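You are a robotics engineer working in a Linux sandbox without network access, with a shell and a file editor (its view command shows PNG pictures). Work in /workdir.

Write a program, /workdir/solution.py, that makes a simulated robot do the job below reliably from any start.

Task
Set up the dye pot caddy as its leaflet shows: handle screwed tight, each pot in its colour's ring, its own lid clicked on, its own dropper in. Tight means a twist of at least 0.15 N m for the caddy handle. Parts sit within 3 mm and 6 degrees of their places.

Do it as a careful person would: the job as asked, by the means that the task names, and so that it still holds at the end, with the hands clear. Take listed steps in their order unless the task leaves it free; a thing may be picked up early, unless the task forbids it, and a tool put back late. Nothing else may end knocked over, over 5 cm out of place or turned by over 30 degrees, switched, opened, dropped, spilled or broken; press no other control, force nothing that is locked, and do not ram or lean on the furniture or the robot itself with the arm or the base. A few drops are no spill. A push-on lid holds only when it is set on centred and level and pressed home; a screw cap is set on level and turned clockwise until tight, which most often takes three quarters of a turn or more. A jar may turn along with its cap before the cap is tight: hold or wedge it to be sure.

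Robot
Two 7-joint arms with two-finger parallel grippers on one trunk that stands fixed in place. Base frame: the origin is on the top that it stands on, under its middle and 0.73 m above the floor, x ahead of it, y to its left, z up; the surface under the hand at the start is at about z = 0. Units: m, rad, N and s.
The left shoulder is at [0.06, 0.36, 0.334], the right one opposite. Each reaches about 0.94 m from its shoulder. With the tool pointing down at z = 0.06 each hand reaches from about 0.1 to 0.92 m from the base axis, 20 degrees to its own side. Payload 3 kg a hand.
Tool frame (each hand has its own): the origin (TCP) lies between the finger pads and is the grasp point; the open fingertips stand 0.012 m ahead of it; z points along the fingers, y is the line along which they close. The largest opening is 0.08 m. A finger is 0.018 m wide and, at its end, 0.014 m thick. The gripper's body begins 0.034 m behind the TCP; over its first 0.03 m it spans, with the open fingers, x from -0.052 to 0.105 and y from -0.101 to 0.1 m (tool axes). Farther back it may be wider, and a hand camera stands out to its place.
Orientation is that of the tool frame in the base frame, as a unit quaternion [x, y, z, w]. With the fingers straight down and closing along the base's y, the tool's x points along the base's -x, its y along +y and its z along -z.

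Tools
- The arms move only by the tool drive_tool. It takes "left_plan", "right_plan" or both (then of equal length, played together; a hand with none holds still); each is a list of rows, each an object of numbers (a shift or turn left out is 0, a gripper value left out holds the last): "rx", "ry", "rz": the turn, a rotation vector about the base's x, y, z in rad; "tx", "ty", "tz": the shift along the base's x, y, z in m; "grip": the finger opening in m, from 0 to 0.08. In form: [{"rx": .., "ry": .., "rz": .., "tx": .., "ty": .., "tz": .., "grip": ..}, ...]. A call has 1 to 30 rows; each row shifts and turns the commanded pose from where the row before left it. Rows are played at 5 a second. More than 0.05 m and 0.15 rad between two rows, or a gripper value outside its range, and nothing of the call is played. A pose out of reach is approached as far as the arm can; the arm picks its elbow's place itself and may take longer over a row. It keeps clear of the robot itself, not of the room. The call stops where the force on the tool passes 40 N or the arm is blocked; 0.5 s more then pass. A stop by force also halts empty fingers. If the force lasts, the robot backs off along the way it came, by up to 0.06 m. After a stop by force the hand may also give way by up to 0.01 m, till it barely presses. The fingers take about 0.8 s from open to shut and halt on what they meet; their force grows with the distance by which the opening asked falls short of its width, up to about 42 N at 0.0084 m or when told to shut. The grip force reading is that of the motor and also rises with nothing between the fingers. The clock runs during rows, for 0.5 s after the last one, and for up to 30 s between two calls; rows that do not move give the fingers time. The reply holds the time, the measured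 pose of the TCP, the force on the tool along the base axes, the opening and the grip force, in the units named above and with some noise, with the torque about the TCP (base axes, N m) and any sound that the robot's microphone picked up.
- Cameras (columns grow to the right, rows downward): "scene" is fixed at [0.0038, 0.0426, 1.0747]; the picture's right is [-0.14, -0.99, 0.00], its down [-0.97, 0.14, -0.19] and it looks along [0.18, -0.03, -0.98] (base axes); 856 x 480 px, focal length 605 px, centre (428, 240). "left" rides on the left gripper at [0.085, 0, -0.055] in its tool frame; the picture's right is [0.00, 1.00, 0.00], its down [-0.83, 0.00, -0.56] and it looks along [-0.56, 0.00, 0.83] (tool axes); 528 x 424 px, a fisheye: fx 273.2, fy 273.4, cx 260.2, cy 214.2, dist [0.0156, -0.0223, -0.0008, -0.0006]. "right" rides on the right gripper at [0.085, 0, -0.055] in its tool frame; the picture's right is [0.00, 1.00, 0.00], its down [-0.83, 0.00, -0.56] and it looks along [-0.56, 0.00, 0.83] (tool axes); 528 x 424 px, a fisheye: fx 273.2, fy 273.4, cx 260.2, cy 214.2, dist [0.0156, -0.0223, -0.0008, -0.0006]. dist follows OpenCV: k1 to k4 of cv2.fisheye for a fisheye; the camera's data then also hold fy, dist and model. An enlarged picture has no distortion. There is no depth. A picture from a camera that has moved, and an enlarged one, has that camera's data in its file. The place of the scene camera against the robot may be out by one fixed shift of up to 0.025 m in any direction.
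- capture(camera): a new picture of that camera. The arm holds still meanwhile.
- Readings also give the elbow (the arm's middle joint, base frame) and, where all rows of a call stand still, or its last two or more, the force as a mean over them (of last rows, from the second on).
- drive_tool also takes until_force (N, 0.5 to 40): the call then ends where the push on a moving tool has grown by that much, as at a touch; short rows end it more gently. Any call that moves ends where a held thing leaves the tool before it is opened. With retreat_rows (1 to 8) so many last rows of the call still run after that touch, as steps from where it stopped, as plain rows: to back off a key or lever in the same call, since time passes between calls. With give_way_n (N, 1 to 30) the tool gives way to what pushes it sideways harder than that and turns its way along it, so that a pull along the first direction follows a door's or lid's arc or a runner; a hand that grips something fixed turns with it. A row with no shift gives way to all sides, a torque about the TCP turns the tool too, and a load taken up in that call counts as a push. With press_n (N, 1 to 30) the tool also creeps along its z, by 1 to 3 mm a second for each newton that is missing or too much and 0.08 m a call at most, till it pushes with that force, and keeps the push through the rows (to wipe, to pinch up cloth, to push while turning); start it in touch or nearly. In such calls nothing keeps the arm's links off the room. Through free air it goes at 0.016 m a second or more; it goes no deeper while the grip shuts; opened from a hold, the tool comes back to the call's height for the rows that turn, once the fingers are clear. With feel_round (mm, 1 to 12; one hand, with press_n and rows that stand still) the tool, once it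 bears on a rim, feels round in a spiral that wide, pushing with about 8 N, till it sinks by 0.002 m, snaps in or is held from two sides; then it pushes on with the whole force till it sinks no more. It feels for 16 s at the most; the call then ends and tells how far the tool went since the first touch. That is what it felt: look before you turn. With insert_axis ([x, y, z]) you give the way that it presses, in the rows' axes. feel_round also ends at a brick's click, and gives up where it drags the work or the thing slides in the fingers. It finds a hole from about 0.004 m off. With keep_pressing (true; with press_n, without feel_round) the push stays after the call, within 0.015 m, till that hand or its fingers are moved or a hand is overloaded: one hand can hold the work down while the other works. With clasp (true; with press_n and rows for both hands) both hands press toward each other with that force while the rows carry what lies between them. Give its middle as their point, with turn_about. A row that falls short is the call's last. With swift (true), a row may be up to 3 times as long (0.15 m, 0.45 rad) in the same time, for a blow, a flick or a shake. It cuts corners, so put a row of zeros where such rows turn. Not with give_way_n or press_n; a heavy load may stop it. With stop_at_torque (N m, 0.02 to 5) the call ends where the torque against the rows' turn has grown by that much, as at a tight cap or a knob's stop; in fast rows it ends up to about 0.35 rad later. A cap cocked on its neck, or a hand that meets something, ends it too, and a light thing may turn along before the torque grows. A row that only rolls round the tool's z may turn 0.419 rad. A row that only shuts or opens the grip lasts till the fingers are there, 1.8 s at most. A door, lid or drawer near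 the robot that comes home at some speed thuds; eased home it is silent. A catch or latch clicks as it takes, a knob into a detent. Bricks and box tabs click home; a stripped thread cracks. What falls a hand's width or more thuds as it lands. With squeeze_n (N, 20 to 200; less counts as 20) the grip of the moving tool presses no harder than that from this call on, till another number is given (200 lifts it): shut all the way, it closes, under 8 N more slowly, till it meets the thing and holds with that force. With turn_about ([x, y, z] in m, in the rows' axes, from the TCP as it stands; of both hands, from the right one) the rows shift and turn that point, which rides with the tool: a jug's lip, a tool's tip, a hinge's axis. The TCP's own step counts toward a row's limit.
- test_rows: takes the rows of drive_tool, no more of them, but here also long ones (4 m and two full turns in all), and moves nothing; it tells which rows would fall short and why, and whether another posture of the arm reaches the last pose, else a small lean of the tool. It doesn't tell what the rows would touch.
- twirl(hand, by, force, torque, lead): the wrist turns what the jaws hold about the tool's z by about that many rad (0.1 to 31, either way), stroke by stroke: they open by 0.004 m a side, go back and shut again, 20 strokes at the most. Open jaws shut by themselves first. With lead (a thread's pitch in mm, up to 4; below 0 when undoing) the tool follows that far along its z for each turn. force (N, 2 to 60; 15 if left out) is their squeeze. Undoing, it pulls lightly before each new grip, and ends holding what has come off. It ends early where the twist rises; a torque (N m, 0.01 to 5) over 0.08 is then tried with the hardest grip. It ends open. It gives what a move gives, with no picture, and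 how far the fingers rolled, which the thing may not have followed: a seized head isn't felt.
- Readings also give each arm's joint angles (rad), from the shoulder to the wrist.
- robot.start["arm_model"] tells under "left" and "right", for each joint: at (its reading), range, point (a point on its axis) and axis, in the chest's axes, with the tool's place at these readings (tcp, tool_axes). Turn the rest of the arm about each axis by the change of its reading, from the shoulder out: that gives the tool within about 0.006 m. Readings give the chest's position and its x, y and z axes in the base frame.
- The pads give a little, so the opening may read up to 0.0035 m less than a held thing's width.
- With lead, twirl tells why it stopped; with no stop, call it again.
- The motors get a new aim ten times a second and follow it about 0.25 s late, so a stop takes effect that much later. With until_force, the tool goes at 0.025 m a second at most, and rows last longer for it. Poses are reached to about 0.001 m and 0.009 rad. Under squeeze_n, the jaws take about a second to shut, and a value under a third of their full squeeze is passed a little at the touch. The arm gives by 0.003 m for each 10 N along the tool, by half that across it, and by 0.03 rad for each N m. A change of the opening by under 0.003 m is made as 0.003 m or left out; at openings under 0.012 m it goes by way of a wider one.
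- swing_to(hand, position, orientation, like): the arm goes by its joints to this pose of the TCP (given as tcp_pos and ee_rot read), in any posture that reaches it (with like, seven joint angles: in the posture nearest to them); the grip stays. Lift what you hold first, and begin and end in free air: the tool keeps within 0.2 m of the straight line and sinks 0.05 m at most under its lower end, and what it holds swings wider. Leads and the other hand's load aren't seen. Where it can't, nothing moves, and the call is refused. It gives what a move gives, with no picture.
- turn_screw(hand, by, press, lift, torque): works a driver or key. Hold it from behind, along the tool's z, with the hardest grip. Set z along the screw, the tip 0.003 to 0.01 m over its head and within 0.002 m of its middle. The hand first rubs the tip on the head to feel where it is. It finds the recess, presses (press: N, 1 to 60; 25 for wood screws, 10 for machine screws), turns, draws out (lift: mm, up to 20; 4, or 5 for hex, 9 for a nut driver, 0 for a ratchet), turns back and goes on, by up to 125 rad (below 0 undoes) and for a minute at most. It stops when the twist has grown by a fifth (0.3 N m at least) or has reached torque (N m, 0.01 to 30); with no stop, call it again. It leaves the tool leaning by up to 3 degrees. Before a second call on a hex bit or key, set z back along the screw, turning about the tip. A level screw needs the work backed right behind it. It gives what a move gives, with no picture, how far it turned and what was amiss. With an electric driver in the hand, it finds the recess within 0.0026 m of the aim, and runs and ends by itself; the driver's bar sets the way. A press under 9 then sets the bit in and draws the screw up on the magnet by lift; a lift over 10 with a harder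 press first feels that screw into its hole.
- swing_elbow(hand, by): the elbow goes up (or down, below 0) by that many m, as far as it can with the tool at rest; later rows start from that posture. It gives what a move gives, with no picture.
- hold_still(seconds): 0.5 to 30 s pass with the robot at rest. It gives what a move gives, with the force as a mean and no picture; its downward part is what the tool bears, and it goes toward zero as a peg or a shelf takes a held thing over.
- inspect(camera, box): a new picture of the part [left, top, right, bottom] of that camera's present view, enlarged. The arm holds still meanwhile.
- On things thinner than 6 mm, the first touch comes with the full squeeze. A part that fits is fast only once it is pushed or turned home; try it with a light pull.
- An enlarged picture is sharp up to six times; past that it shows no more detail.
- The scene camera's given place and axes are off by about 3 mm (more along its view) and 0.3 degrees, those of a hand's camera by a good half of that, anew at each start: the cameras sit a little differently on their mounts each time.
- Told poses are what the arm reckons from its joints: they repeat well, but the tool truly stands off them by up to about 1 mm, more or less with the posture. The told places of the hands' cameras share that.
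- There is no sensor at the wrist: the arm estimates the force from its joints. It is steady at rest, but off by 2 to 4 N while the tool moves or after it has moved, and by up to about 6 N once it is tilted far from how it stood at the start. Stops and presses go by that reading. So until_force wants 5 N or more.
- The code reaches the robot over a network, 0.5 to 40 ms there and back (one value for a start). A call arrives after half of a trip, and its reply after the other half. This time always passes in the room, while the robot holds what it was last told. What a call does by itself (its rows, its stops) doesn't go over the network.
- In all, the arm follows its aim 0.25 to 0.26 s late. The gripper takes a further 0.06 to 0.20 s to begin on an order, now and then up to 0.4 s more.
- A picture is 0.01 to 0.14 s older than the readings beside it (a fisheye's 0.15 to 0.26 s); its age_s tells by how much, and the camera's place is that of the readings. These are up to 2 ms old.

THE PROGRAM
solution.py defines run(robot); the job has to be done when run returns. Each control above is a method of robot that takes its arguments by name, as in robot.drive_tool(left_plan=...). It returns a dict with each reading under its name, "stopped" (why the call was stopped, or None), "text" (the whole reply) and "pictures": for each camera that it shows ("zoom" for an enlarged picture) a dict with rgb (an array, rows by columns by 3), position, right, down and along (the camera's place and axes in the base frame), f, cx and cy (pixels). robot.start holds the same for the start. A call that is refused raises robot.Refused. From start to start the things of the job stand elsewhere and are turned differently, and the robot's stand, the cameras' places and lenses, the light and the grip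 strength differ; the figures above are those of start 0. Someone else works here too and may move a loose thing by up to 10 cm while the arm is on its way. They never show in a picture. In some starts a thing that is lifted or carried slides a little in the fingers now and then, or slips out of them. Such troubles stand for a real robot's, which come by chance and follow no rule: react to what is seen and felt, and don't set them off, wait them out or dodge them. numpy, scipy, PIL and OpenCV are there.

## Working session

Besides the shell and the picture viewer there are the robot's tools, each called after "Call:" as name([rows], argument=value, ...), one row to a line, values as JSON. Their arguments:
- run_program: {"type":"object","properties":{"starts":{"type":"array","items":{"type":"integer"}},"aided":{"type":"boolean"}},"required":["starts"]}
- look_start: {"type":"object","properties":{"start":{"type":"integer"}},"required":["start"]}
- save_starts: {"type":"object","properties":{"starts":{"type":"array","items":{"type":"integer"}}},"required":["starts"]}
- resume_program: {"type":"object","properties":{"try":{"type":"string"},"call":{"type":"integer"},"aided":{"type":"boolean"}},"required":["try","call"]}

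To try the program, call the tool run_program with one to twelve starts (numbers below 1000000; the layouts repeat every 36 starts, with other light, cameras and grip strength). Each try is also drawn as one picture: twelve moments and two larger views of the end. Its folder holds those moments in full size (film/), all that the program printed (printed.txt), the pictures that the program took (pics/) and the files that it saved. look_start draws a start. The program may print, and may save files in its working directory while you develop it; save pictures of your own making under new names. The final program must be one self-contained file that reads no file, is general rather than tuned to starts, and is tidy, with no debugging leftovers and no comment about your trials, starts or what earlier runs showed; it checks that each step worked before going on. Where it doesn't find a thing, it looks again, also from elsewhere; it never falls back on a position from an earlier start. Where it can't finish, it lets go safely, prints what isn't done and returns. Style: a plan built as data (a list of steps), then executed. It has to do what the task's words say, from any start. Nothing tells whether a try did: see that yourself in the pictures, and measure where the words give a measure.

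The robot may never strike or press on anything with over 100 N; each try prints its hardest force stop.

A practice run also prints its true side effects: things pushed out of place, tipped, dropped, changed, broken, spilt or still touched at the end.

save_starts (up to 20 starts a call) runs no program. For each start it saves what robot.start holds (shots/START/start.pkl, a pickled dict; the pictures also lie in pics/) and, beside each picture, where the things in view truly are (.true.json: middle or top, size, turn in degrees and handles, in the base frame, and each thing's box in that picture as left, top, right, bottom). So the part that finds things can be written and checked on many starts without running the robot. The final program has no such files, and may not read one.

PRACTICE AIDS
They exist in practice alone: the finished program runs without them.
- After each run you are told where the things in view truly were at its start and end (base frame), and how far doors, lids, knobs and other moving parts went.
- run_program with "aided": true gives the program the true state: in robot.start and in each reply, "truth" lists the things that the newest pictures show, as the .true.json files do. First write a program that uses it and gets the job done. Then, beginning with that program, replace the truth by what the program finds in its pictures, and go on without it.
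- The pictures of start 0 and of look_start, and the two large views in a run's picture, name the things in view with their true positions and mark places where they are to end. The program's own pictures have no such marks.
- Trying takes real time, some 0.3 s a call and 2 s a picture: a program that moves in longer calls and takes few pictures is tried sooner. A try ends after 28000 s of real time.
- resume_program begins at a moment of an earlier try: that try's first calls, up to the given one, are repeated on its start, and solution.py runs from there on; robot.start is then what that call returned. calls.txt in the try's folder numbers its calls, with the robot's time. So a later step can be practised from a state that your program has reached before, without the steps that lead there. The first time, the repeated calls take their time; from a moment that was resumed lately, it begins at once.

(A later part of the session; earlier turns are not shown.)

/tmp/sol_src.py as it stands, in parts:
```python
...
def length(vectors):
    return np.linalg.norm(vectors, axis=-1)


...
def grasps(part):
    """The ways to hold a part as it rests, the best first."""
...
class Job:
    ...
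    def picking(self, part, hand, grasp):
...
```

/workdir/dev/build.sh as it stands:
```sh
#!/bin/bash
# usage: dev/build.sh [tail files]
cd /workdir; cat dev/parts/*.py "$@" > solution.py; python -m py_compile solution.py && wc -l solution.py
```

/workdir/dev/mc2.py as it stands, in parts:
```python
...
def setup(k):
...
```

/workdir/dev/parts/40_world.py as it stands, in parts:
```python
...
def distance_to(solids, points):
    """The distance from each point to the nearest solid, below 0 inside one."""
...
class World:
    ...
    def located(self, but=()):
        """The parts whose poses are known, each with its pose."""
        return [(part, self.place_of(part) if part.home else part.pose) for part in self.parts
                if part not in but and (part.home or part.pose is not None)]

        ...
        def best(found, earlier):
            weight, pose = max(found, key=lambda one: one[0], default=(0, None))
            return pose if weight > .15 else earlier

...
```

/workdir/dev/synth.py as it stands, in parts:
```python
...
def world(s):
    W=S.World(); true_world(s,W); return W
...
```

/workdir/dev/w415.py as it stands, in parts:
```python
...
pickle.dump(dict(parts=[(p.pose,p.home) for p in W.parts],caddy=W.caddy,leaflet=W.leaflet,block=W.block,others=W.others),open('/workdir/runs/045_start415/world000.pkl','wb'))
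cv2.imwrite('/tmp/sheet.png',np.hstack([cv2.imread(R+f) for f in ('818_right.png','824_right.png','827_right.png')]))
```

```bash
cd /workdir && cut -c1-170 runs/049_start415/log.txt | grep -v "capture\|hold_still" | sed -n 12,52p
```

```text
  26  740.7 survey wH:H rP:H yP:H gP:H bP:H rL:[ 0.164 -0.244] yL:H gL:H bL:H rD:[0.403 0.01 ] yD:[0.405 0.104] gD:[ 0.4  -0.04] bD:[0.404 0.06 ] caddy [ 0.2403 -0.0907] 
  26  740.7 fit_part ========== red pot
  26  740.7 fit_part done 
  26  740.7 fit_part ========== yellow pot
  26  740.7 fit_part done 
  26  740.7 fit_part ========== green pot
  26  740.7 fit_part done 
  26  740.7 fit_part ========== blue pot
  26  740.7 fit_part done 
  26  740.7 fit_part ========== red lid
  26  740.7 take red lid 11 options
  27  751.4     swing r dq 0.04  -> p [ 0.2262 -0.9426  0.4936] F [ 0.  2. -0.] gap 0.08   
  28  753.4     drive l [0 0 0 0 0 0]  -> p [0.3005 0.0992 0.3303] F [ 2.  2. -0.] gap 0.0397   
  29  756.5     swing l dq 0.04  -> p [ 0.1636 -0.2442  0.1656] F [-1.  1.  2.] gap 0.0397   
  29  756.5    REFUSED swing_to was refused: it found no way there; nothing moved
  30  756.5     test_rows l  SHORT row 3, 4, 5 (row 3: the arm would meet the robot's body; short by 0.037 m and 0.0 rad; no clear posture reaches the last pose from here
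  31  758.2     swing l dq 0.06  -> p [ 0.1753 -0.236   0.1064] F [-0.  1.  1.] gap 0.0397   
  32  758.2     test_rows l  
  32  758.2 take_stance left yaw -142 tilt -10 roll 0 cost 2.54 q [ 1.72  0.52 -0.36  2.03  0.59  0.62 -1.56] 
  33  758.2     inspect l {'box': [198, 119, 318, 239]} 
  33  758.2 look_at red lid moved 1.3   score 0.91
  34  759.8     drive l [-0.0047 -0.0026 -0.0355  0.0004 -0.0007  0.0028]  -> p [ 0.1701 -0.2381  0.0709] F [1. 1. 1.] gap 0.0397   
  35  762.9     drive l [-0.0055 -0.0051 -0.0433 -0.     -0.001  -0.0035] {'until_force': 9} -> p [ 0.165  -0.2437  0.0277] F [ 0. -0.  1.] gap 0.0397   
  36  762.9     inspect l {'box': [172, 181, 345, 354]} 
  36  762.9 look_at red lid moved 0.5   score 0.95
  37  764.7     drive l [0 0 0 0 0 0] {'squeeze_n': 30} -> p [ 0.165  -0.2438  0.0279] F [-1. -1.  1.] gap 0.0166   
  38  766.4     drive l [0.0106 0.009  0.0785 0.0018 0.0019 0.0044]  -> p [ 0.1752 -0.2348  0.1065] F [-1.  1.  2.] gap 0.0166   
  39  766.4     inspect l {'box': [174, 171, 346, 343]} 
  39  766.4 look_in_hand by [0. 0. 0.] swing 0.0 lean 0.0   score 0.95 0.94 0.28 0.23 0.19 0.15 0.10 0.96
  39  766.4 take True 
  40  768.5     swing l dq 0.03  -> p [ 0.3271 -0.1147  0.2959] F [-1.  1. -1.] gap 0.0166   
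  41  769.9     swing l dq 0.02  -> p [ 0.2906 -0.0307  0.1949] F [1. 0. 2.] gap 0.0166   
  42  769.9     test_rows l  
  42  769.9 take_stance left yaw -137 tilt -10 roll -0 cost 0.44 q [ 0.58 -0.07  0.43  2.55  0.34  0.65 -1.65] 
  45  771.0     inspect l {'box': [174, 171, 346, 343]} 
  45  771.0 look_in_hand by [0. 0. 0.] swing 0.0 lean 0.2   score 0.94 0.94 0.38 0.38 0.44 0.28 0.32 0.80
  46  771.0     inspect l {'box': [196, 60, 321, 186]} 
  46  771.0 look_at_caddy [ 0.24   -0.0902 -0.0002] -84.7   score 0.92
  47  773.0     drive l [-0.0013  0.0002 -0.0936  0.0008 -0.0031  0.    ]  -> p [ 0.2892 -0.0307  0.1015] F [0. 1. 2.] gap 0.0166   
  48  774.8     drive l [-0.     -0.0002 -0.0239  0.0008 -0.0031  0.    ] {'until_force': 7} -> p [ 0.2895 -0.0307  0.0856] F [1. 2. 1.] gap 0.0166 STOP: stopped in row 6
  48  774.8 seat True height 2.0 mm, off [0.7 0.2] 
```

View /workdir/runs/049_start415/film.png

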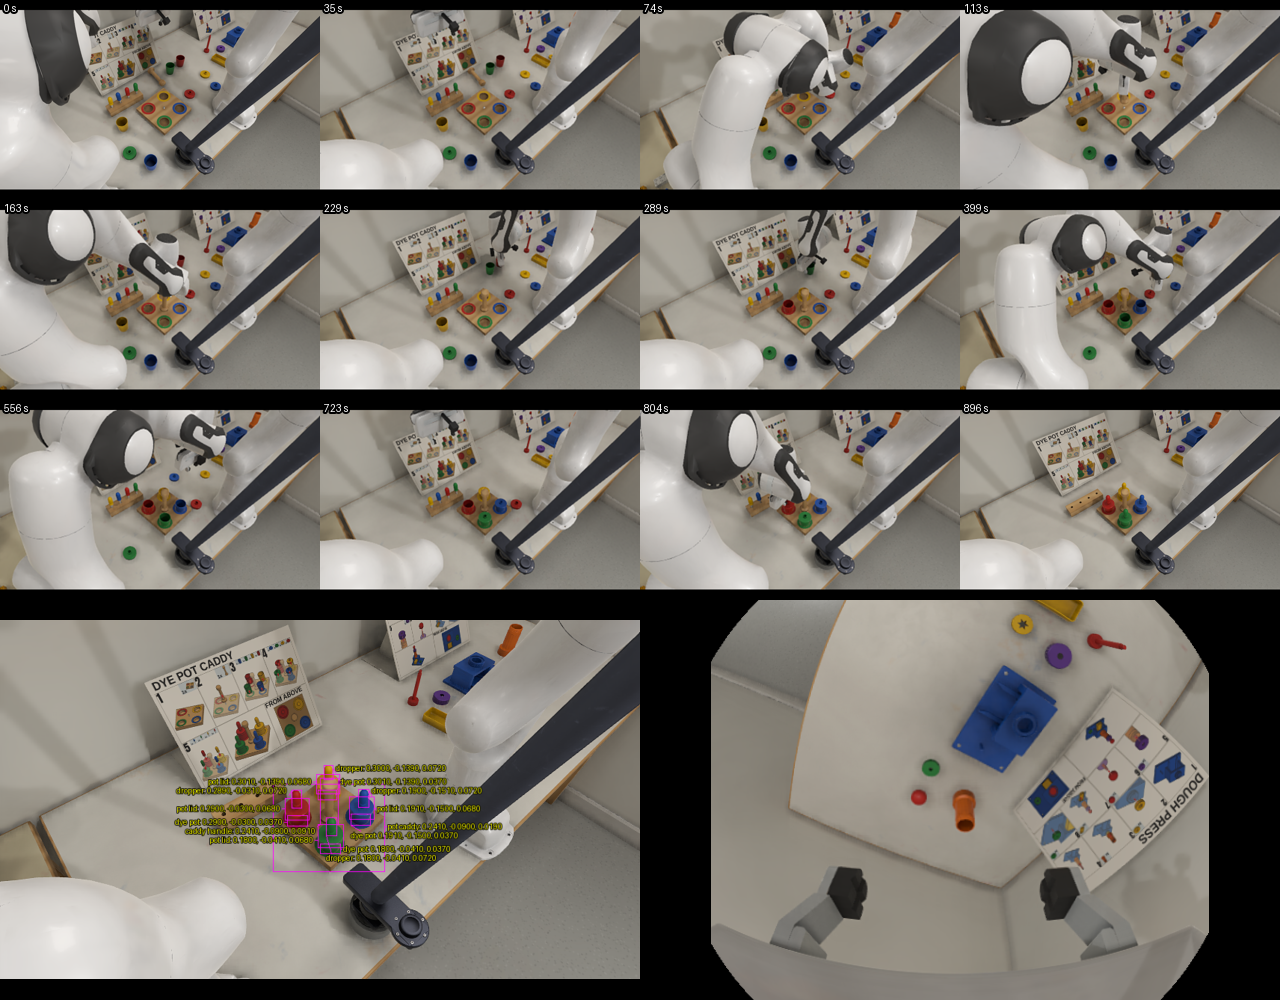

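```bash
cd /workdir && dev/build.sh && cat dev/strayplot.py | head -40; cat > dev/w2.py <<'EOF'
from mc2 import *
np.set_printoptions(precision=2,suppress=True,linewidth=200)
for k in map(int,sys.argv[1:]):
    job,part,R=setup(k); job.daring=S.DARING; print(k,R,part,part.pose[:3,3])
    for o in job.world.others:
        if S.distance_to([o],part.pose[:3,3])<.15: print('  other',np.array(o).round(3))
    for p,pose in job.world.located([part]):
        if S.length(pose[:3,3]-part.pose[:3,3])<.2: print('  ',p,pose[:3,3])
    for g in S.grasps(part):
        for hand in S.HANDS:
            hc,o=best(job,part,hand,g.tools,g.opening); T=g.tools[0]
            if o and o[0][0]>-.01: print(hand[0],'tilt %.0f pen %.1f'%(np.degrees(np.arctan2(T[2,0],-T[2,2])),g.penalty),'handmax %.3f'%hc,'n ik',len(o),'best arm %.3f hand %.3f yaw %.0f'%o[0][:3],o[0][3],'stances',len(job.picking(part,hand,g)))
EOF
python dev/w2.py 1855 2207
```

```text
1984 solution.py
import sys; sys.path.insert(0,'/workdir/dev')
from strayplan import *
def plot(W,part,c,half=.2,N=400):
    im=np.full((N,N,3),255,np.uint8); k=N/2/half
    px=lambda p:np.int32(np.c_[N/2-(p[:,1]-c[1])*k,N/2-(p[:,0]-c[0])*k])
    for one in sorted(W.solids([part]),key=lambda o:o[7]):
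        C=S.corners_of(one,0); g=int(max(0,220-one[7]*700))
        cv2.fillConvexPoly(im,cv2.convexHull(px(C[:16])),(g,g,g)); cv2.polylines(im,[cv2.convexHull(px(C[:16]))],True,(255,0,0))
    for _,prof,off in part.whole_model:
        C=S.placed(part.pose,S.surface(prof)[2])
        for a,b in zip(C,C[1:]): cv2.fillConvexPoly(im,cv2.convexHull(px(np.r_[a,b])),(0,0,255))
    return im
if __name__=='__main__':
    ims=[];lab=[]
    for spec in sys.argv[1:]:
        r,col,kind=spec.split(':')
        for R,W,part,pose in stray_cases(['runs/029_start'+r]):
            if part.colour[0]==col and part.kind==kind:
                part.pose=pose; ims.append(plot(W,part,part.middle(pose))); lab.append(spec)
    montage(ims,'/tmp/m.png',cols=4,scale=.8,labels=lab)
1855 runs/042_start379 blue lid [ 0.17 -0.5   0.  ]
  other [ 0.29 -0.65  0.    1.    0.07  0.06  0.    0.05  0.  ]
  other [ 0.3  -0.6   0.    1.    0.03  0.05  0.    0.09  0.  ]
  other [ 0.31 -0.6   0.    1.    0.03  0.04  0.    0.15  0.  ]
r tilt 0 pen 0.0 handmax 0.029 n ik 48 best arm 0.025 hand 0.028 yaw -262 [-0.02  0.26 -0.4   2.97  2.19  0.13  1.97] stances 0
r tilt -10 pen 0.4 handmax 0.029 n ik 28 best arm 0.029 hand 0.029 yaw -262 [-0.64  0.39 -0.65  2.9  -1.95 -0.28 -1.03] stances 0
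r tilt 10 pen 0.4 handmax 0.019 n ik 28 best arm 0.019 hand 0.019 yaw -8 [-0.77  0.35  0.31  2.85  2.2  -0.2  -2.53] stances 0
r tilt -20 pen 0.9 handmax 0.023 n ik 15 best arm 0.000 hand 0.000 yaw 68 [-1.08  0.47 -0.37  2.8  -2.11 -0.4  -0.52] stances 0
r tilt 20 pen 0.9 handmax 0.023 n ik 14 best arm 0.006 hand 0.006 yaw 8 [-0.69  0.47  0.34  2.78  2.19 -0.39 -2.68] stances 0
r tilt -30 pen 1.3 handmax 0.014 n ik 23 best arm 0.003 hand 0.014 yaw -195 [-1.78  0.23  0.84  2.99 -0.87  0.64 -2.92] stances 0
r tilt 30 pen 1.3 handmax 0.025 n ik 24 best arm 0.007 hand 0.007 yaw -67 [ 0.85  1.16 -1.23  2.89  1.41  1.46 -0.73] stances 0
r tilt -35 pen 1.5 handmax 0.006 n ik 22 best arm -0.004 hand 0.006 yaw -195 [-0.02  0.2  -0.63  2.99 -0.21  0.56 -3.34] stances 0
r tilt -40 pen 1.7 handmax 0.005 n ik 23 best arm -0.003 hand -0.003 yaw 52 [-0.17  0.33 -0.92  2.97  1.27  0.94 -3.31] stances 0
r tilt 40 pen 1.7 handmax 0.009 n ik 25 best arm -0.003 hand -0.003 yaw -128 [-0.22  0.31 -0.88  2.97  1.26  0.91 -0.16] stances 0
r tilt 45 pen 2.0 handmax 0.002 n ik 24 best arm -0.005 hand -0.005 yaw -128 [ 0.45  1.44 -1.18  2.91  1.72  2.12 -0.28] stances 0
r tilt 50 pen 2.2 handmax -0.005 n ik 25 best arm -0.005 hand -0.005 yaw -128 [ 0.13  0.97 -1.14  2.85  1.45  1.69 -0.34] stances 0
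2207 runs/041_start371 yellow lid [ 0.16 -0.5   0.  ]
  other [ 0.29 -0.6   0.99  0.1   0.06  0.04  0.    0.05  0.  ]
  other [ 0.3  -0.6   0.98  0.2   0.05  0.03  0.    0.09  0.  ]
  other [ 0.31 -0.59  1.    0.    0.04  0.03  0.    0.15  0.  ]
r tilt 0 pen 0.0 handmax 0.029 n ik 32 best arm 0.018 hand 0.027 yaw -255 [-0.02  0.26 -0.45  2.99  2.2   0.14  1.79] stances 0
r tilt -10 pen 0.4 handmax 0.027 n ik 26 best arm 0.027 hand 0.027 yaw -255 [-0.6   0.4  -0.71  2.89 -1.98 -0.28 -1.15] stances 0
r tilt 10 pen 0.4 handmax 0.016 n ik 26 best arm 0.016 hand 0.016 yaw -8 [-0.76  0.33  0.28  2.89  2.12 -0.18 -2.47] stances 0
r tilt -20 pen 0.9 handmax 0.024 n ik 13 best arm 0.005 hand 0.005 yaw 68 [-1.12  0.47 -0.38  2.8  -2.16 -0.4  -0.52] stances 0
r tilt 20 pen 0.9 handmax 0.024 n ik 13 best arm 0.005 hand 0.005 yaw -112 [-2.13  0.68  1.05  2.79  2.18 -0.39 -1.33] stances 0
r tilt -30 pen 1.3 handmax 0.015 n ik 22 best arm -0.000 hand 0.011 yaw -195 [-2.78  1.64  1.19  2.94 -1.72  2.03 -2.65] stances 0
r tilt 30 pen 1.3 handmax 0.025 n ik 22 best arm 0.010 hand 0.012 yaw -60 [ 0.91  1.28 -1.21  2.89  1.44  1.54 -0.85] stances 0
r tilt -35 pen 1.5 handmax 0.010 n ik 21 best arm 0.000 hand 0.006 yaw -188 [-1.15  0.17  0.32  2.99 -0.76  0.64 -3.07] stances 0
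r tilt -40 pen 1.7 handmax 0.006 n ik 21 best arm 0.001 hand 0.001 yaw 52 [-0.72  0.21 -0.49  2.99  1.11  0.77 -3.25] stances 0
r tilt 40 pen 1.7 handmax 0.009 n ik 23 best arm 0.001 hand 0.001 yaw -128 [-0.55  0.23 -0.64  2.98  1.14  0.81 -0.13] stances 0
r tilt 45 pen 2.0 handmax 0.002 n ik 25 best arm 0.001 hand 0.001 yaw -128 [ 0.09  0.78 -1.15  2.9   1.4   1.44 -0.31] stances 0
r tilt 50 pen 2.2 handmax 0.002 n ik 26 best arm 0.002 hand 0.002 yaw -128 [ 0.09  0.99 -1.14  2.84  1.43  1.7  -0.37] stances 0
```

```bash
cd /workdir && dev/build.sh && awk 'length>120' solution.py | wc -l && python -m pyflakes solution.py 2>&1 | head; cp solution.py dev/solution_050.py; cp -r dev/parts dev/parts_050; diff dev/solution_044.py solution.py
```

```text
1984 solution.py
0
python3.13: No module named pyflakes
655a656,658
> LOW_THINGS, TALL_THINGS = solid((.4, 0), .16, (.4, 1.2)), solid((.65, 0), .28, (.22, 1.2))     # till they are seen
> 
> 
663c666
<         self.others = [solid((.4, 0), .15, (.4, 1.2)), solid((.65, 0), .28, (.22, 1.2))]    # till they are seen
---
>         self.others = [LOW_THINGS, TALL_THINGS]
693a697
>         """All that the arms have to keep clear of. A lost part may have fallen into its place."""
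695c699,700
<         return self.known(but) + self.others + ROBOT_STAND + [one for one in (self.block, wall) if one]
---
>         lost = [solid_of(part, self.place_of(part)) for part in self.parts if part.astray and part.pose is None]
>         return self.known(but) + lost + self.others + ROBOT_STAND + [one for one in (self.block, wall) if one]
745a751,752
>         if not self.handle.home and self.handle.pose is None:       # bare wood does not show as clutter
>             self.others = self.others + [LOW_THINGS]
791a799,804
>     def handle_stands(self, pictures):
>         """Whether the handle stands on its stud. From above it is wood on wood; from afar it rises over the board."""
>         masks = [picture.silhouette(self.handle.model, self.place_of(self.handle)) > 0 for picture in pictures]
>         clues = np.concatenate([self.clues(picture, self.handle)[mask] for picture, mask in zip(pictures, masks)])
>         return clues.sum() > .4 * np.abs(clues).sum() + 50
> 
829,830c842,843
<         """Take note of where a fallen part is. It may have fallen into its place, but a lid needs its click."""
<         part.home = part.kind in ('pot', 'dropper') and part.agree(pose, self.place_of(part))
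---
>         """Take note of where a part is. One that fell may have fallen into its place, but a lid needs its click."""
>         part.home = part.astray and part.kind != 'lid' and part.agree(pose, self.place_of(part))
842a856,857
> # Parked so, an arm turns the narrow side of its shoulder to the other hand, which can then work by its base.
> MAKING_WAY = np.array([[.8, -.3, -1.9, 1.5, -.3, 1.5, 0.], [1.5, -.2, -2.5, 1.45, -.1, 1.5, 0.]])
1347c1362,1363
<         self.hold = None                    # what that hand holds
---
>         self.parking = PARKED               # in this posture
>         self.hold = None                    # what the hand at work holds
1362c1378
<         other = PARKED if parked else self.arms.joints(other_than(hand))
---
>         other = self.parking if parked else self.arms.joints(other_than(hand))
1387c1403
<         self.travel(other_than(hand), PARKED)
---
>         self.travel(other_than(hand), self.parking)
1467a1484,1485
>         if part is self.world.handle and self.world.handle_stands(pictures):
>             return self.world.settle(part, self.world.place_of(part))
1482a1501
>         self.parking = PARKED
1669c1688
<         for self.daring in (0., DARING)[part.astray:]:
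---
>         for self.parking, self.daring in itertools.product([PARKED, *MAKING_WAY], (0., DARING)[part.astray:]):
```

Call:
run_program(starts=[420,421,422,423,424,425,426,427,428,429,430,431])

```text
start 420: the program ran to its end; ended at 680 s after 499 calls; force stops 0; side effects: none; picture: runs/050_start420/film.png
truly, at the start (base frame, m): pot caddy middle [0.199, -0.037, 0.019], turned -96.0 degrees; dye pot middle [0.259, -0.244, 0.029], turned 5.0 degrees; dropper middle [0.452, 0.199, 0.058], turned -73.0 degrees; dye pot middle [0.446, 0.428, 0.029], turned 158.0 degrees; dropper middle [0.422, 0.289, 0.058], turned -73.0 degrees; dye pot middle [0.374, -0.159, 0.029], turned -172.0 degrees; dropper middle [0.466, 0.153, 0.058], turned -73.0 degrees; dye pot middle [0.297, 0.377, 0.029], turned -179.0 degrees; dropper middle [0.436, 0.246, 0.058], turned -73.0 degrees; caddy handle middle [0.428, -0.034, 0.02], turned -120.0 degrees; pot lid middle [0.562, 0.319, 0.011], turned 78.0 degrees; pot lid middle [0.372, -0.338, 0.011], turned 140.0 degrees; pot lid middle [0.241, 0.14, 0.011], turned -159.0 degrees; pot lid middle [0.126, -0.222, 0.011], turned 105.0 degrees; dye pot caddy leaflet middle [0.616, -0.016, 0.133], turned -89.0 degrees; dropper block middle [0.443, 0.222, 0.02], turned -73.0 degrees
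truly, at the end (base frame, m): pot caddy middle [0.198, -0.036, 0.019], turned -95.0 degrees; dye pot middle [0.257, 0.014, 0.037], turned -52.0 degrees; dropper middle [0.257, 0.014, 0.072], turned -175.0 degrees; dropper middle [0.247, -0.095, 0.072], turned 162.0 degrees; dropper middle [0.147, 0.024, 0.072], turned -130.0 degrees; dye pot middle [0.138, -0.087, 0.037], turned 94.0 degrees; dropper middle [0.138, -0.087, 0.072], turned -77.0 degrees; caddy handle middle [0.198, -0.036, 0.091], turned -56.0 degrees; pot lid middle [0.257, 0.014, 0.068], turned 62.0 degrees; pot lid middle [0.247, -0.096, 0.068], turned 37.0 degrees; pot lid middle [0.147, 0.024, 0.068], turned -68.0 degrees; pot lid middle [0.138, -0.087, 0.068], turned -25.0 degrees
click the red lid on: the red lid slipped out of the fingers
The caddy is set up.

start 421: the program ran to its end; ended at 613 s after 452 calls; force stops 0; side effects: none; picture: runs/050_start421/film.png
truly, at the start (base frame, m): pot caddy middle [0.37, -0.07, 0.019], turned 8.0 degrees; dye pot middle [0.272, -0.362, 0.029], turned -32.0 degrees; dropper middle [0.457, 0.181, 0.058], turned -86.0 degrees; dye pot middle [0.366, 0.168, 0.029], turned -94.0 degrees; dropper middle [0.448, 0.276, 0.058], turned -86.0 degrees; dye pot middle [0.472, -0.249, 0.029], turned -148.0 degrees; dropper middle [0.46, 0.133, 0.058], turned -86.0 degrees; dye pot middle [0.196, 0.131, 0.029], turned 61.0 degrees; dropper middle [0.452, 0.231, 0.058], turned -86.0 degrees; caddy handle middle [0.534, -0.377, 0.02], turned -63.0 degrees; pot lid middle [0.197, 0.026, 0.011], turned 84.0 degrees; pot lid middle [0.216, 0.248, 0.011], turned -4.0 degrees; pot lid middle [0.399, -0.357, 0.011], turned 33.0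 degrees; dye pot caddy leaflet middle [0.624, -0.11, 0.133], turned -90.0 degrees; dropper block middle [0.454, 0.205, 0.02], turned -86.0 degrees
truly, at the end (base frame, m): pot caddy middle [0.368, -0.07, 0.019], turned 9.0 degrees; dye pot middle [0.306, -0.023, 0.037], turned 15.0 degrees; dropper middle [0.306, -0.023, 0.072], turned -92.0 degrees; dye pot middle [0.413, -0.007, 0.037], turned -77.0 degrees; dropper middle [0.413, -0.007, 0.072], turned 6.0 degrees; dye pot middle [0.323, -0.133, 0.037], turned -102.0 degrees; dropper middle [0.324, -0.132, 0.072], turned -137.0 degrees; dye pot middle [0.431, -0.115, 0.037], turned 70.0 degrees; dropper middle [0.431, -0.114, 0.072], turned -54.0 degrees; caddy handle middle [0.368, -0.07, 0.091], turned 2.0 degrees; pot lid middle [0.306, -0.023, 0.068], turned -108.0 degrees; pot lid middle [0.413, -0.007, 0.068], turned 65.0 degrees; pot lid middle [0.323, -0.133, 0.068], turned -40.0 degrees; pot lid middle [0.431, -0.115, 0.068], turned 56.0 degrees
The caddy is set up.

start 422: the program ran to its end; ended at 814 s after 570 calls; force stops 0; side effects: none; picture: runs/050_start422/film.png
truly, at the start (base frame, m): pot caddy middle [0.335, 0.01, 0.019], turned -100.0 degrees; dye pot middle [0.392, -0.204, 0.029], turned 113.0 degrees; dropper middle [0.371, 0.219, 0.058], turned -92.0 degrees; dye pot middle [0.578, 0.272, 0.029], turned -6.0 degrees; dropper middle [0.371, 0.314, 0.058], turned -92.0 degrees; dye pot middle [0.287, -0.326, 0.029], turned 76.0 degrees; dropper middle [0.369, 0.171, 0.058], turned -92.0 degrees; dye pot middle [0.482, 0.415, 0.029], turned 119.0 degrees; dropper middle [0.371, 0.269, 0.058], turned -92.0 degrees; caddy handle middle [0.103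, -0.115, 0.02], turned 146.0 degrees; pot lid middle [0.213, 0.238, 0.011], turned 142.0 degrees; pot lid middle [0.162, -0.237, 0.011], turned -146.0 degrees; pot lid middle [0.238, 0.357, 0.011], turned 125.0 degrees; pot lid middle [0.122, 0.008, 0.011], turned -170.0 degrees; dye pot caddy leaflet middle [0.574, -0.013, 0.133], turned -90.0 degrees; white two-by-three brick middle [0.303, 0.651, 0.012], turned 88.0 degrees
truly, at the end (base frame, m): pot caddy middle [0.336, 0.01, 0.019], turned -99.0 degrees; dye pot middle [0.399, 0.056, 0.037], turned 56.0 degrees; dropper middle [0.4, 0.056, 0.072], turned -124.0 degrees; dye pot middle [0.381, -0.053, 0.037], turned -136.0 degrees; dropper middle [0.381, -0.053, 0.072], turned -100.0 degrees; dye pot middle [0.29, 0.074, 0.037], turned 98.0 degrees; dropper middle [0.29, 0.074, 0.072], turned -48.0 degrees; dye pot middle [0.273, -0.035, 0.037], turned 41.0 degrees; dropper middle [0.273, -0.035, 0.072], turned -41.0 degrees; caddy handle middle [0.336, 0.01, 0.091], turned 58.0 degrees; pot lid middle [0.399, 0.056, 0.068], turned -112.0 degrees; pot lid middle [0.381, -0.053, 0.068], turned 174.0 degrees; pot lid middle [0.29, 0.074, 0.068], turned -21.0 degrees; pot lid middle [0.273, -0.035, 0.068], turned 169.0 degrees
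stand the handle on its stud: the handle slipped out of the fingers
click the blue lid on: the blue lid is not where it was
The caddy is set up.

start 423: the program ran to its end; ended at 946 s after 652 calls; force stops 0; side effects: none; picture: runs/050_start423/film.png
truly, at the start (base frame, m): pot caddy middle [0.378, -0.116, 0.019], turned -98.0 degrees; dye pot middle [0.304, -0.278, 0.029], turned 12.0 degrees; dropper middle [0.458, 0.164, 0.058], turned -103.0 degrees; dye pot middle [0.328, 0.162, 0.029], turned 19.0 degrees; dropper middle [0.478, 0.257, 0.058], turned -103.0 degrees; dye pot middle [0.344, 0.078, 0.029], turned -88.0 degrees; dropper middle [0.448, 0.117, 0.058], turned -103.0 degrees; dye pot middle [0.313, 0.26, 0.029], turned -137.0 degrees; dropper middle [0.468, 0.213, 0.058], turned -103.0 degrees; caddy handle middle [0.163, -0.189, 0.02], turned 20.0 degrees; pot lid middle [0.212, -0.006, 0.011], turned -94.0 degrees; pot lid middle [0.411, -0.305, 0.011], turned 146.0 degrees; pot lid middle [0.186, 0.204, 0.011], turned -15.0 degrees; pot lid middle [0.2, -0.106, 0.011], turned -1.0 degrees; dye pot caddy leaflet middle [0.625, -0.097, 0.133], turned -90.0 degrees; dropper block middle [0.462, 0.188, 0.02], turned -103.0 degrees
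truly, at the end (base frame, m): pot caddy middle [0.377, -0.113, 0.019], turned -97.0 degrees; dye pot middle [0.438, -0.066, 0.037], turned -32.0 degrees; dropper middle [0.438, -0.066, 0.072], turned -124.0 degrees; dye pot middle [0.426, -0.175, 0.037], turned -33.0 degrees; dropper middle [0.426, -0.174, 0.072], turned -102.0 degrees; dye pot middle [0.329, -0.052, 0.037], turned 10.0 degrees; dropper middle [0.329, -0.052, 0.072], turned -42.0 degrees; dye pot middle [0.316, -0.162, 0.037], turned 158.0 degrees; dropper middle [0.316, -0.161, 0.072], turned -177.0 degrees; caddy handle middle [0.377, -0.113, 0.091], turned -121.0 degrees; pot lid middle [0.438, -0.066, 0.068], turned -33.0 degrees; pot lid middle [0.426, -0.175, 0.068], turned 94.0 degrees; pot lid middle [0.329, -0.052, 0.068], turned -171.0 degrees; pot lid middle [0.316, -0.162, 0.068], turned -66.0 degrees
stand the handle on its stud: the handle slipped out of the fingers
stand the handle on its stud: the handle slipped out of the fingers
The caddy is set up.

start 424: the program ran to its end; ended at 621 s after 458 calls; force stops 0; side effects: none; picture: runs/050_start424/film.png
truly, at the start (base frame, m): pot caddy middle [0.352, -0.086, 0.019], turned -92.0 degrees; dye pot middle [0.445, -0.367, 0.029], turned 38.0 degrees; dropper middle [0.455, 0.157, 0.058], turned -90.0 degrees; dye pot middle [0.342, 0.228, 0.029], turned -2.0 degrees; dropper middle [0.453, 0.251, 0.058], turned -90.0 degrees; dye pot middle [0.451, -0.254, 0.029], turned -20.0 degrees; dropper middle [0.455, 0.108, 0.058], turned -90.0 degrees; dye pot middle [0.533, 0.129, 0.029], turned -53.0 degrees; dropper middle [0.454, 0.206, 0.058], turned -90.0 degrees; caddy handle middle [0.297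, -0.279, 0.02], turned 179.0 degrees; pot lid middle [0.269, -0.36, 0.011], turned 29.0 degrees; pot lid middle [0.298, 0.111, 0.011], turned 68.0 degrees; pot lid middle [0.193, -0.172, 0.011], turned -93.0 degrees; dye pot caddy leaflet middle [0.623, -0.176, 0.133], turned -90.0 degrees; dropper block middle [0.453, 0.181, 0.02], turned -90.0 degrees
truly, at the end (base frame, m): pot caddy middle [0.352, -0.084, 0.019], turned -91.0 degrees; dye pot middle [0.408, -0.03, 0.037], turned 90.0 degrees; dropper middle [0.409, -0.03, 0.072], turned -113.0 degrees; dye pot middle [0.406, -0.14, 0.037], turned 116.0 degrees; dropper middle [0.406, -0.14, 0.072], turned 150.0 degrees; dye pot middle [0.298, -0.027, 0.037], turned 78.0 degrees; dropper middle [0.298, -0.028, 0.072], turned -165.0 degrees; dye pot middle [0.296, -0.138, 0.037], turned -128.0 degrees; dropper middle [0.296, -0.137, 0.072], turned -83.0 degrees; caddy handle middle [0.352, -0.084, 0.091], turned 179.0 degrees; pot lid middle [0.408, -0.03, 0.068], turned 149.0 degrees; pot lid middle [0.406, -0.14, 0.068], turned -32.0 degrees; pot lid middle [0.298, -0.027, 0.068], turned -157.0 degrees; pot lid middle [0.296, -0.138, 0.068], turned 34.0 degrees
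The caddy is set up.

start 425: the program ran to its end; ended at 625 s after 446 calls; force stops 0; side effects: none; picture: runs/050_start425/film.png
truly, at the start (base frame, m): pot caddy middle [0.312, 0.057, 0.019], turned -84.0 degrees; dye pot middle [0.302, -0.122, 0.029], turned 0.0 degrees; dropper middle [0.376, 0.26, 0.058], turned -98.0 degrees; dye pot middle [0.225, 0.331, 0.029], turned -154.0 degrees; dropper middle [0.388, 0.354, 0.058], turned -98.0 degrees; dye pot middle [0.285, -0.227, 0.029], turned -77.0 degrees; dropper middle [0.369, 0.213, 0.058], turned -98.0 degrees; dye pot middle [0.145, 0.241, 0.029], turned 119.0 degrees; dropper middle [0.382, 0.31, 0.058], turned -98.0 degrees; caddy handle middle [0.424, -0.193, 0.02], turned -41.0 degrees; pot lid middle [0.509, 0.355, 0.011], turned -105.0 degrees; pot lid middle [0.217, -0.331, 0.011], turned 90.0 degrees; pot lid middle [0.137, 0.101, 0.011], turned 65.0 degrees; pot lid middle [0.022, -0.155, 0.011], turned 162.0 degrees; dye pot caddy leaflet middle [0.574, 0.04, 0.133], turned -90.0 degrees; dropper block middle [0.378, 0.284, 0.02], turned -98.0 degrees
truly, at the end (base frame, m): pot caddy middle [0.311, 0.058, 0.019], turned -83.0 degrees; dye pot middle [0.359, 0.12, 0.037], turned 43.0 degrees; dropper middle [0.359, 0.121, 0.072], turned -106.0 degrees; dye pot middle [0.372, 0.01, 0.037], turned -141.0 degrees; dropper middle [0.372, 0.01, 0.072], turned -24.0 degrees; dye pot middle [0.249, 0.106, 0.037], turned -25.0 degrees; dropper middle [0.249, 0.107, 0.072], turned -53.0 degrees; dye pot middle [0.263, -0.003, 0.037], turned 29.0 degrees; dropper middle [0.263, -0.003, 0.072], turned -121.0 degrees; caddy handle middle [0.311, 0.058, 0.091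], turned 148.0 degrees; pot lid middle [0.359, 0.12, 0.068], turned -129.0 degrees; pot lid middle [0.372, 0.01, 0.068], turned 43.0 degrees; pot lid middle [0.249, 0.106, 0.068], turned -154.0 degrees; pot lid middle [0.263, -0.003, 0.068], turned 12.0 degrees
The caddy is set up.

start 426: the program ran to its end; ended at 646 s after 470 calls; force stops 0; side effects: none; picture: runs/050_start426/film.png
truly, at the start (base frame, m): pot caddy middle [0.346, 0.095, 0.019], turned -93.0 degrees; dye pot middle [0.211, -0.125, 0.029], turned 76.0 degrees; dropper middle [0.449, 0.338, 0.058], turned -87.0 degrees; dye pot middle [0.224, 0.384, 0.029], turned 48.0 degrees; dropper middle [0.442, 0.433, 0.058], turned -87.0 degrees; dye pot middle [0.294, -0.109, 0.029], turned -2.0 degrees; dropper middle [0.451, 0.29, 0.058], turned -87.0 degrees; dye pot middle [0.196, 0.213, 0.029], turned -171.0 degrees; dropper middle [0.445, 0.388, 0.058], turned -87.0 degrees; caddy handle middle [0.401, -0.196, 0.02], turned -55.0 degrees; pot lid middle [0.339, 0.255, 0.011], turned 111.0 degrees; pot lid middle [0.125, -0.195, 0.011], turned -60.0 degrees; pot lid middle [0.334, 0.349, 0.011], turned -10.0 degrees; pot lid middle [0.429, -0.077, 0.011], turned 171.0 degrees; dye pot caddy leaflet middle [0.605, 0.076, 0.133], turned -88.0 degrees; dropper block middle [0.446, 0.362, 0.02], turned -87.0 degrees
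truly, at the end (base frame, m): pot caddy middle [0.345, 0.095, 0.019], turned -91.0 degrees; dye pot middle [0.401, 0.149, 0.037], turned 60.0 degrees; dropper middle [0.402, 0.149, 0.072], turned -118.0 degrees; dye pot middle [0.398, 0.038, 0.037], turned 56.0 degrees; dropper middle [0.398, 0.038, 0.072], turned 152.0 degrees; dye pot middle [0.291, 0.151, 0.037], turned 36.0 degrees; dropper middle [0.291, 0.152, 0.072], turned -28.0 degrees; dye pot middle [0.29, 0.041, 0.037], turned 164.0 degrees; dropper middle [0.291, 0.041, 0.072], turned -147.0 degrees; caddy handle middle [0.345, 0.095, 0.091], turned 38.0 degrees; pot lid middle [0.401, 0.149, 0.068], turned 58.0 degrees; pot lid middle [0.398, 0.038, 0.068], turned -98.0 degrees; pot lid middle [0.291, 0.151, 0.068], turned -63.0 degrees; pot lid middle [0.29, 0.041, 0.068], turned -162.0 degrees
The caddy is set up.

start 427: the program ran to its end; ended at 624 s after 457 calls; force stops 0; side effects: none; picture: runs/050_start427/film.png
truly, at the start (base frame, m): pot caddy middle [0.378, -0.039, 0.019], turned -73.0 degrees; dye pot middle [0.128, -0.076, 0.029], turned -163.0 degrees; dropper middle [0.465, 0.178, 0.058], turned -98.0 degrees; dye pot middle [0.548, 0.357, 0.029], turned -27.0 degrees; dropper middle [0.477, 0.272, 0.058], turned -98.0 degrees; dye pot middle [0.189, -0.283, 0.029], turned 178.0 degrees; dropper middle [0.458, 0.13, 0.058], turned -98.0 degrees; dye pot middle [0.446, 0.391, 0.029], turned -173.0 degrees; dropper middle [0.471, 0.227, 0.058], turned -98.0 degrees; caddy handle middle [0.524, -0.331, 0.02], turned 46.0 degrees; pot lid middle [0.236, 0.146, 0.011], turned -106.0 degrees; pot lid middle [0.322, -0.26, 0.011], turned 26.0 degrees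; pot lid middle [0.212, 0.365, 0.011], turned -83.0 degrees; pot lid middle [0.284, -0.362, 0.011], turned 2.0 degrees; dye pot caddy leaflet middle [0.624, -0.01, 0.133], turned -90.0 degrees; dropper block middle [0.467, 0.202, 0.02], turned -98.0 degrees
truly, at the end (base frame, m): pot caddy middle [0.378, -0.039, 0.019], turned -72.0 degrees; dye pot middle [0.414, 0.032, 0.037], turned -107.0 degrees; dropper middle [0.414, 0.032, 0.072], turned 48.0 degrees; dye pot middle [0.447, -0.073, 0.037], turned -85.0 degrees; dropper middle [0.448, -0.073, 0.072], turned 100.0 degrees; dropper middle [0.308, -0.004, 0.072], turned -140.0 degrees; dye pot middle [0.343, -0.109, 0.037], turned 145.0 degrees; dropper middle [0.343, -0.109, 0.072], turned -95.0 degrees; caddy handle middle [0.378, -0.039, 0.091], turned -179.0 degrees; pot lid middle [0.414, 0.032, 0.068], turned -50.0 degrees; pot lid middle [0.447, -0.073, 0.068], turned -62.0 degrees; pot lid middle [0.308, -0.003, 0.068], turned 122.0 degrees; pot lid middle [0.343, -0.109, 0.068], turned -152.0 degrees
The caddy is set up.

start 428: the program ran to its end; ended at 740 s after 537 calls; force stops 0; side effects: none; picture: runs/050_start428/film.png
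truly, at the start (base frame, m): pot caddy middle [0.374, 0.109, 0.019], turned 57.0 degrees; dye pot middle [0.402, -0.291, 0.029], turned 27.0 degrees; dropper middle [0.447, 0.372, 0.058], turned -105.0 degrees; dye pot middle [0.356, 0.343, 0.029], turned -94.0 degrees; dropper middle [0.471, 0.463, 0.058], turned -105.0 degrees; dye pot middle [0.415, -0.087, 0.029], turned 43.0 degrees; dropper middle [0.434, 0.325, 0.058], turned -105.0 degrees; dye pot middle [0.076, 0.127, 0.029], turned -14.0 degrees; dropper middle [0.46, 0.42, 0.058], turned -105.0 degrees; caddy handle middle [0.204, -0.035, 0.02], turned -89.0 degrees; pot lid middle [0.303, 0.497, 0.011], turned -47.0 degrees; pot lid middle [0.236, -0.265, 0.011], turned 122.0 degrees; pot lid middle [0.222, 0.335, 0.011], turned -68.0 degrees; pot lid middle [0.31, -0.094, 0.011], turned -132.0 degrees; dye pot caddy leaflet middle [0.624, 0.063, 0.133], turned -90.0 degrees; dropper block middle [0.452, 0.395, 0.02], turned -105.0 degrees
truly, at the end (base frame, m): pot caddy middle [0.373, 0.11, 0.019], turned 58.0 degrees; dye pot middle [0.299, 0.092, 0.037], turned 137.0 degrees; dropper middle [0.299, 0.092, 0.072], turned -48.0 degrees; dye pot middle [0.356, 0.186, 0.037], turned 136.0 degrees; dropper middle [0.356, 0.186, 0.072], turned -107.0 degrees; dye pot middle [0.391, 0.034, 0.037], turned 18.0 degrees; dropper middle [0.391, 0.034, 0.072], turned -160.0 degrees; dye pot middle [0.449, 0.127, 0.037], turned -85.0 degrees; dropper middle [0.448, 0.127, 0.072], turned 132.0 degrees; caddy handle middle [0.373, 0.11, 0.091], turned 19.0 degrees; pot lid middle [0.299, 0.092, 0.068], turned 169.0 degrees; pot lid middle [0.356, 0.186, 0.068], turned 127.0 degrees; pot lid middle [0.391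, 0.034, 0.068], turned -60.0 degrees; pot lid middle [0.449, 0.127, 0.068], turned -56.0 degrees
click the green lid on: the green lid slipped out of the fingers
click the blue lid on: the blue lid is not where it was
The caddy is set up.

start 429: the program ran to its end; ended at 634 s after 481 calls; force stops 0; side effects: none; picture: runs/050_start429/film.png
truly, at the start (base frame, m): pot caddy middle [0.363, 0.092, 0.019], turned -92.0 degrees; dye pot middle [0.335, -0.189, 0.029], turned 140.0 degrees; dropper middle [0.467, 0.349, 0.058], turned -92.0 degrees; dye pot middle [0.313, 0.262, 0.029], turned -93.0 degrees; dropper middle [0.469, 0.444, 0.058], turned -92.0 degrees; dye pot middle [0.538, -0.193, 0.029], turned 160.0 degrees; dropper middle [0.465, 0.301, 0.058], turned -92.0 degrees; dye pot middle [0.364, 0.354, 0.029], turned 91.0 degrees; dropper middle [0.468, 0.399, 0.058], turned -92.0 degrees; caddy handle middle [0.145, -0.096, 0.02], turned -151.0 degrees; pot lid middle [0.191, 0.103, 0.011], turned 130.0 degrees; pot lid middle [0.17, -0.218, 0.011], turned 61.0 degrees; pot lid middle [0.269, 0.415, 0.011], turned -129.0 degrees; pot lid middle [0.263, -0.076, 0.011], turned -92.0 degrees; dye pot caddy leaflet middle [0.615, 0.092, 0.133], turned -90.0 degrees; dropper block middle [0.466, 0.373, 0.02], turned -92.0 degrees
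truly, at the end (base frame, m): pot caddy middle [0.363, 0.092, 0.019], turned -88.0 degrees; dye pot middle [0.416, 0.148, 0.037], turned 120.0 degrees; dropper middle [0.417, 0.148, 0.072], turned -113.0 degrees; dye pot middle [0.421, 0.039, 0.037], turned -113.0 degrees; dropper middle [0.421, 0.039, 0.072], turned -91.0 degrees; dye pot middle [0.306, 0.146, 0.037], turned 57.0 degrees; dropper middle [0.307, 0.146, 0.072], turned -37.0 degrees; dye pot middle [0.309, 0.036, 0.037], turned 131.0 degrees; dropper middle [0.31, 0.036, 0.072], turned -68.0 degrees; caddy handle middle [0.363, 0.092, 0.091], turned -171.0 degrees; pot lid middle [0.416, 0.148, 0.068], turned 110.0 degrees; pot lid middle [0.421, 0.039, 0.068], turned 19.0 degrees; pot lid middle [0.306, 0.146, 0.068], turned 106.0 degrees; pot lid middle [0.309, 0.036, 0.068], turned 143.0 degrees
The caddy is set up.

start 430: the program ran to its end; ended at 650 s after 468 calls; force stops 0; side effects: none; picture: runs/050_start430/film.png
truly, at the start (base frame, m): pot caddy middle [0.362, -0.123, 0.019], turned -86.0 degrees; dye pot middle [0.4, -0.47, 0.029], turned 165.0 degrees; dropper middle [0.471, 0.116, 0.058], turned -94.0 degrees; dropper middle [0.476, 0.211, 0.058], turned -94.0 degrees; dye pot middle [0.307, 0.034, 0.029], turned -77.0 degrees; dropper middle [0.467, 0.068, 0.058], turned -94.0 degrees; dye pot middle [0.209, 0.064, 0.029], turned -62.0 degrees; dropper middle [0.474, 0.166, 0.058], turned -94.0 degrees; caddy handle middle [0.226, -0.365, 0.02], turned -93.0 degrees; pot lid middle [0.297, 0.155, 0.011], turned 109.0 degrees; pot lid middle [0.484, -0.393, 0.011], turned 97.0 degrees; pot lid middle [0.249, 0.248, 0.011], turned -165.0 degrees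; pot lid middle [0.374, -0.312, 0.011], turned 178.0 degrees; dye pot caddy leaflet middle [0.625, -0.094, 0.133], turned -89.0 degrees; dropper block middle [0.471, 0.14, 0.02], turned -94.0 degrees
truly, at the end (base frame, m): pot caddy middle [0.361, -0.122, 0.019], turned -84.0 degrees; dye pot middle [0.411, -0.061, 0.037], turned 142.0 degrees; dropper middle [0.411, -0.061, 0.072], turned -14.0 degrees; dye pot middle [0.42, -0.171, 0.037], turned -40.0 degrees; dropper middle [0.42, -0.17, 0.072], turned 92.0 degrees; dye pot middle [0.3, -0.073, 0.037], turned -92.0 degrees; dropper middle [0.3, -0.074, 0.072], turned -134.0 degrees; dye pot middle [0.311, -0.183, 0.037], turned -79.0 degrees; dropper middle [0.311, -0.183, 0.072], turned -89.0 degrees; caddy handle middle [0.361, -0.122, 0.091], turned 125.0 degrees; pot lid middle [0.411, -0.061, 0.068], turned 153.0 degrees; pot lid middle [0.42, -0.171, 0.068], turned -143.0 degrees; pot lid middle [0.3, -0.073, 0.068], turned 67.0 degrees; pot lid middle [0.311, -0.183, 0.068], turned 79.0 degrees
The caddy is set up.

start 431: the program ran to its end; ended at 668 s after 495 calls; force stops 0; side effects: none; picture: runs/050_start431/film.png
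truly, at the start (base frame, m): pot caddy middle [0.241, -0.026, 0.019], turned -163.0 degrees; dye pot middle [0.616, -0.233, 0.029], turned -7.0 degrees; dropper middle [0.438, 0.262, 0.058], turned -99.0 degrees; dye pot middle [0.314, 0.161, 0.029], turned -18.0 degrees; dropper middle [0.451, 0.356, 0.058], turned -99.0 degrees; dye pot middle [0.444, 0.064, 0.029], turned -39.0 degrees; dropper middle [0.43, 0.215, 0.058], turned -99.0 degrees; dye pot middle [0.144, 0.191, 0.029], turned 23.0 degrees; dropper middle [0.445, 0.312, 0.058], turned -99.0 degrees; caddy handle middle [0.369, -0.202, 0.02], turned 7.0 degrees; pot lid middle [0.234, 0.308, 0.011], turned -114.0 degrees; pot lid middle [0.103, -0.238, 0.011], turned -81.0 degrees; pot lid middle [0.572, 0.357, 0.011], turned 17.0 degrees; pot lid middle [0.296, -0.365, 0.011], turned -122.0 degrees; dye pot caddy leaflet middle [0.615, 0.078, 0.133], turned -92.0 degrees; dropper block middle [0.44, 0.287, 0.02], turned -99.0 degrees
truly, at the end (base frame, m): pot caddy middle [0.241, -0.025, 0.019], turned -162.0 degrees; dye pot middle [0.31, -0.059, 0.037], turned 118.0 degrees; dropper middle [0.311, -0.059, 0.072], turned -73.0 degrees; dye pot middle [0.206, -0.095, 0.037], turned -59.0 degrees; dropper middle [0.206, -0.095, 0.072], turned -171.0 degrees; dye pot middle [0.276, 0.044, 0.037], turned -142.0 degrees; dropper middle [0.276, 0.043, 0.072], turned -95.0 degrees; dye pot middle [0.172, 0.01, 0.037], turned -123.0 degrees; dropper middle [0.172, 0.011, 0.072], turned -51.0 degrees; caddy handle middle [0.241, -0.025, 0.091], turned -12.0 degrees; pot lid middle [0.31, -0.059, 0.068], turned -43.0 degrees; pot lid middle [0.206, -0.095, 0.068], turned 149.0 degrees; pot lid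 middle [0.276, 0.044, 0.068], turned -92.0 degrees; pot lid middle [0.172, 0.01, 0.068], turned -29.0 degrees
The caddy is set up.
```

```bash
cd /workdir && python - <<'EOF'
import cv2,glob,numpy as np
ims=[]
for s in range(420,432):
    fs=sorted(glob.glob(f'runs/050_start{s}/pics/*.png'),key=lambda f:int(f.split('/')[-1].split('_')[0]))
    f=[f for f in fs if 'zoom' not in f][-1]
    im=cv2.imread(f); im=cv2.resize(im,(480,386)); cv2.putText(im,f'{s} '+f.split('/')[-1],(4,16),0,.55,(255,0,255),2); ims.append(im)
cv2.imwrite('/tmp/sheet.png',np.vstack([np.hstack(ims[k:k+4]) for k in (0,4,8)]))
ims=[]
for s in range(420,432):
    f=sorted(glob.glob(f'runs/050_start{s}/film/*.png'))[-1]
    im=cv2.imread(f); h,w=im.shape[:2]; im=cv2.resize(im[h//6:h*5//6,w//5:w*4//5],(480,300),interpolation=cv2.INTER_CUBIC); cv2.putText(im,f'{s}',(4,16),0,.55,(255,0,255),2); ims.append(im)
cv2.imwrite('/tmp/ends.png',np.vstack([np.hstack(ims[k:k+4]) for k in (0,4,8)]))
EOF
```

```text
(no output)
```

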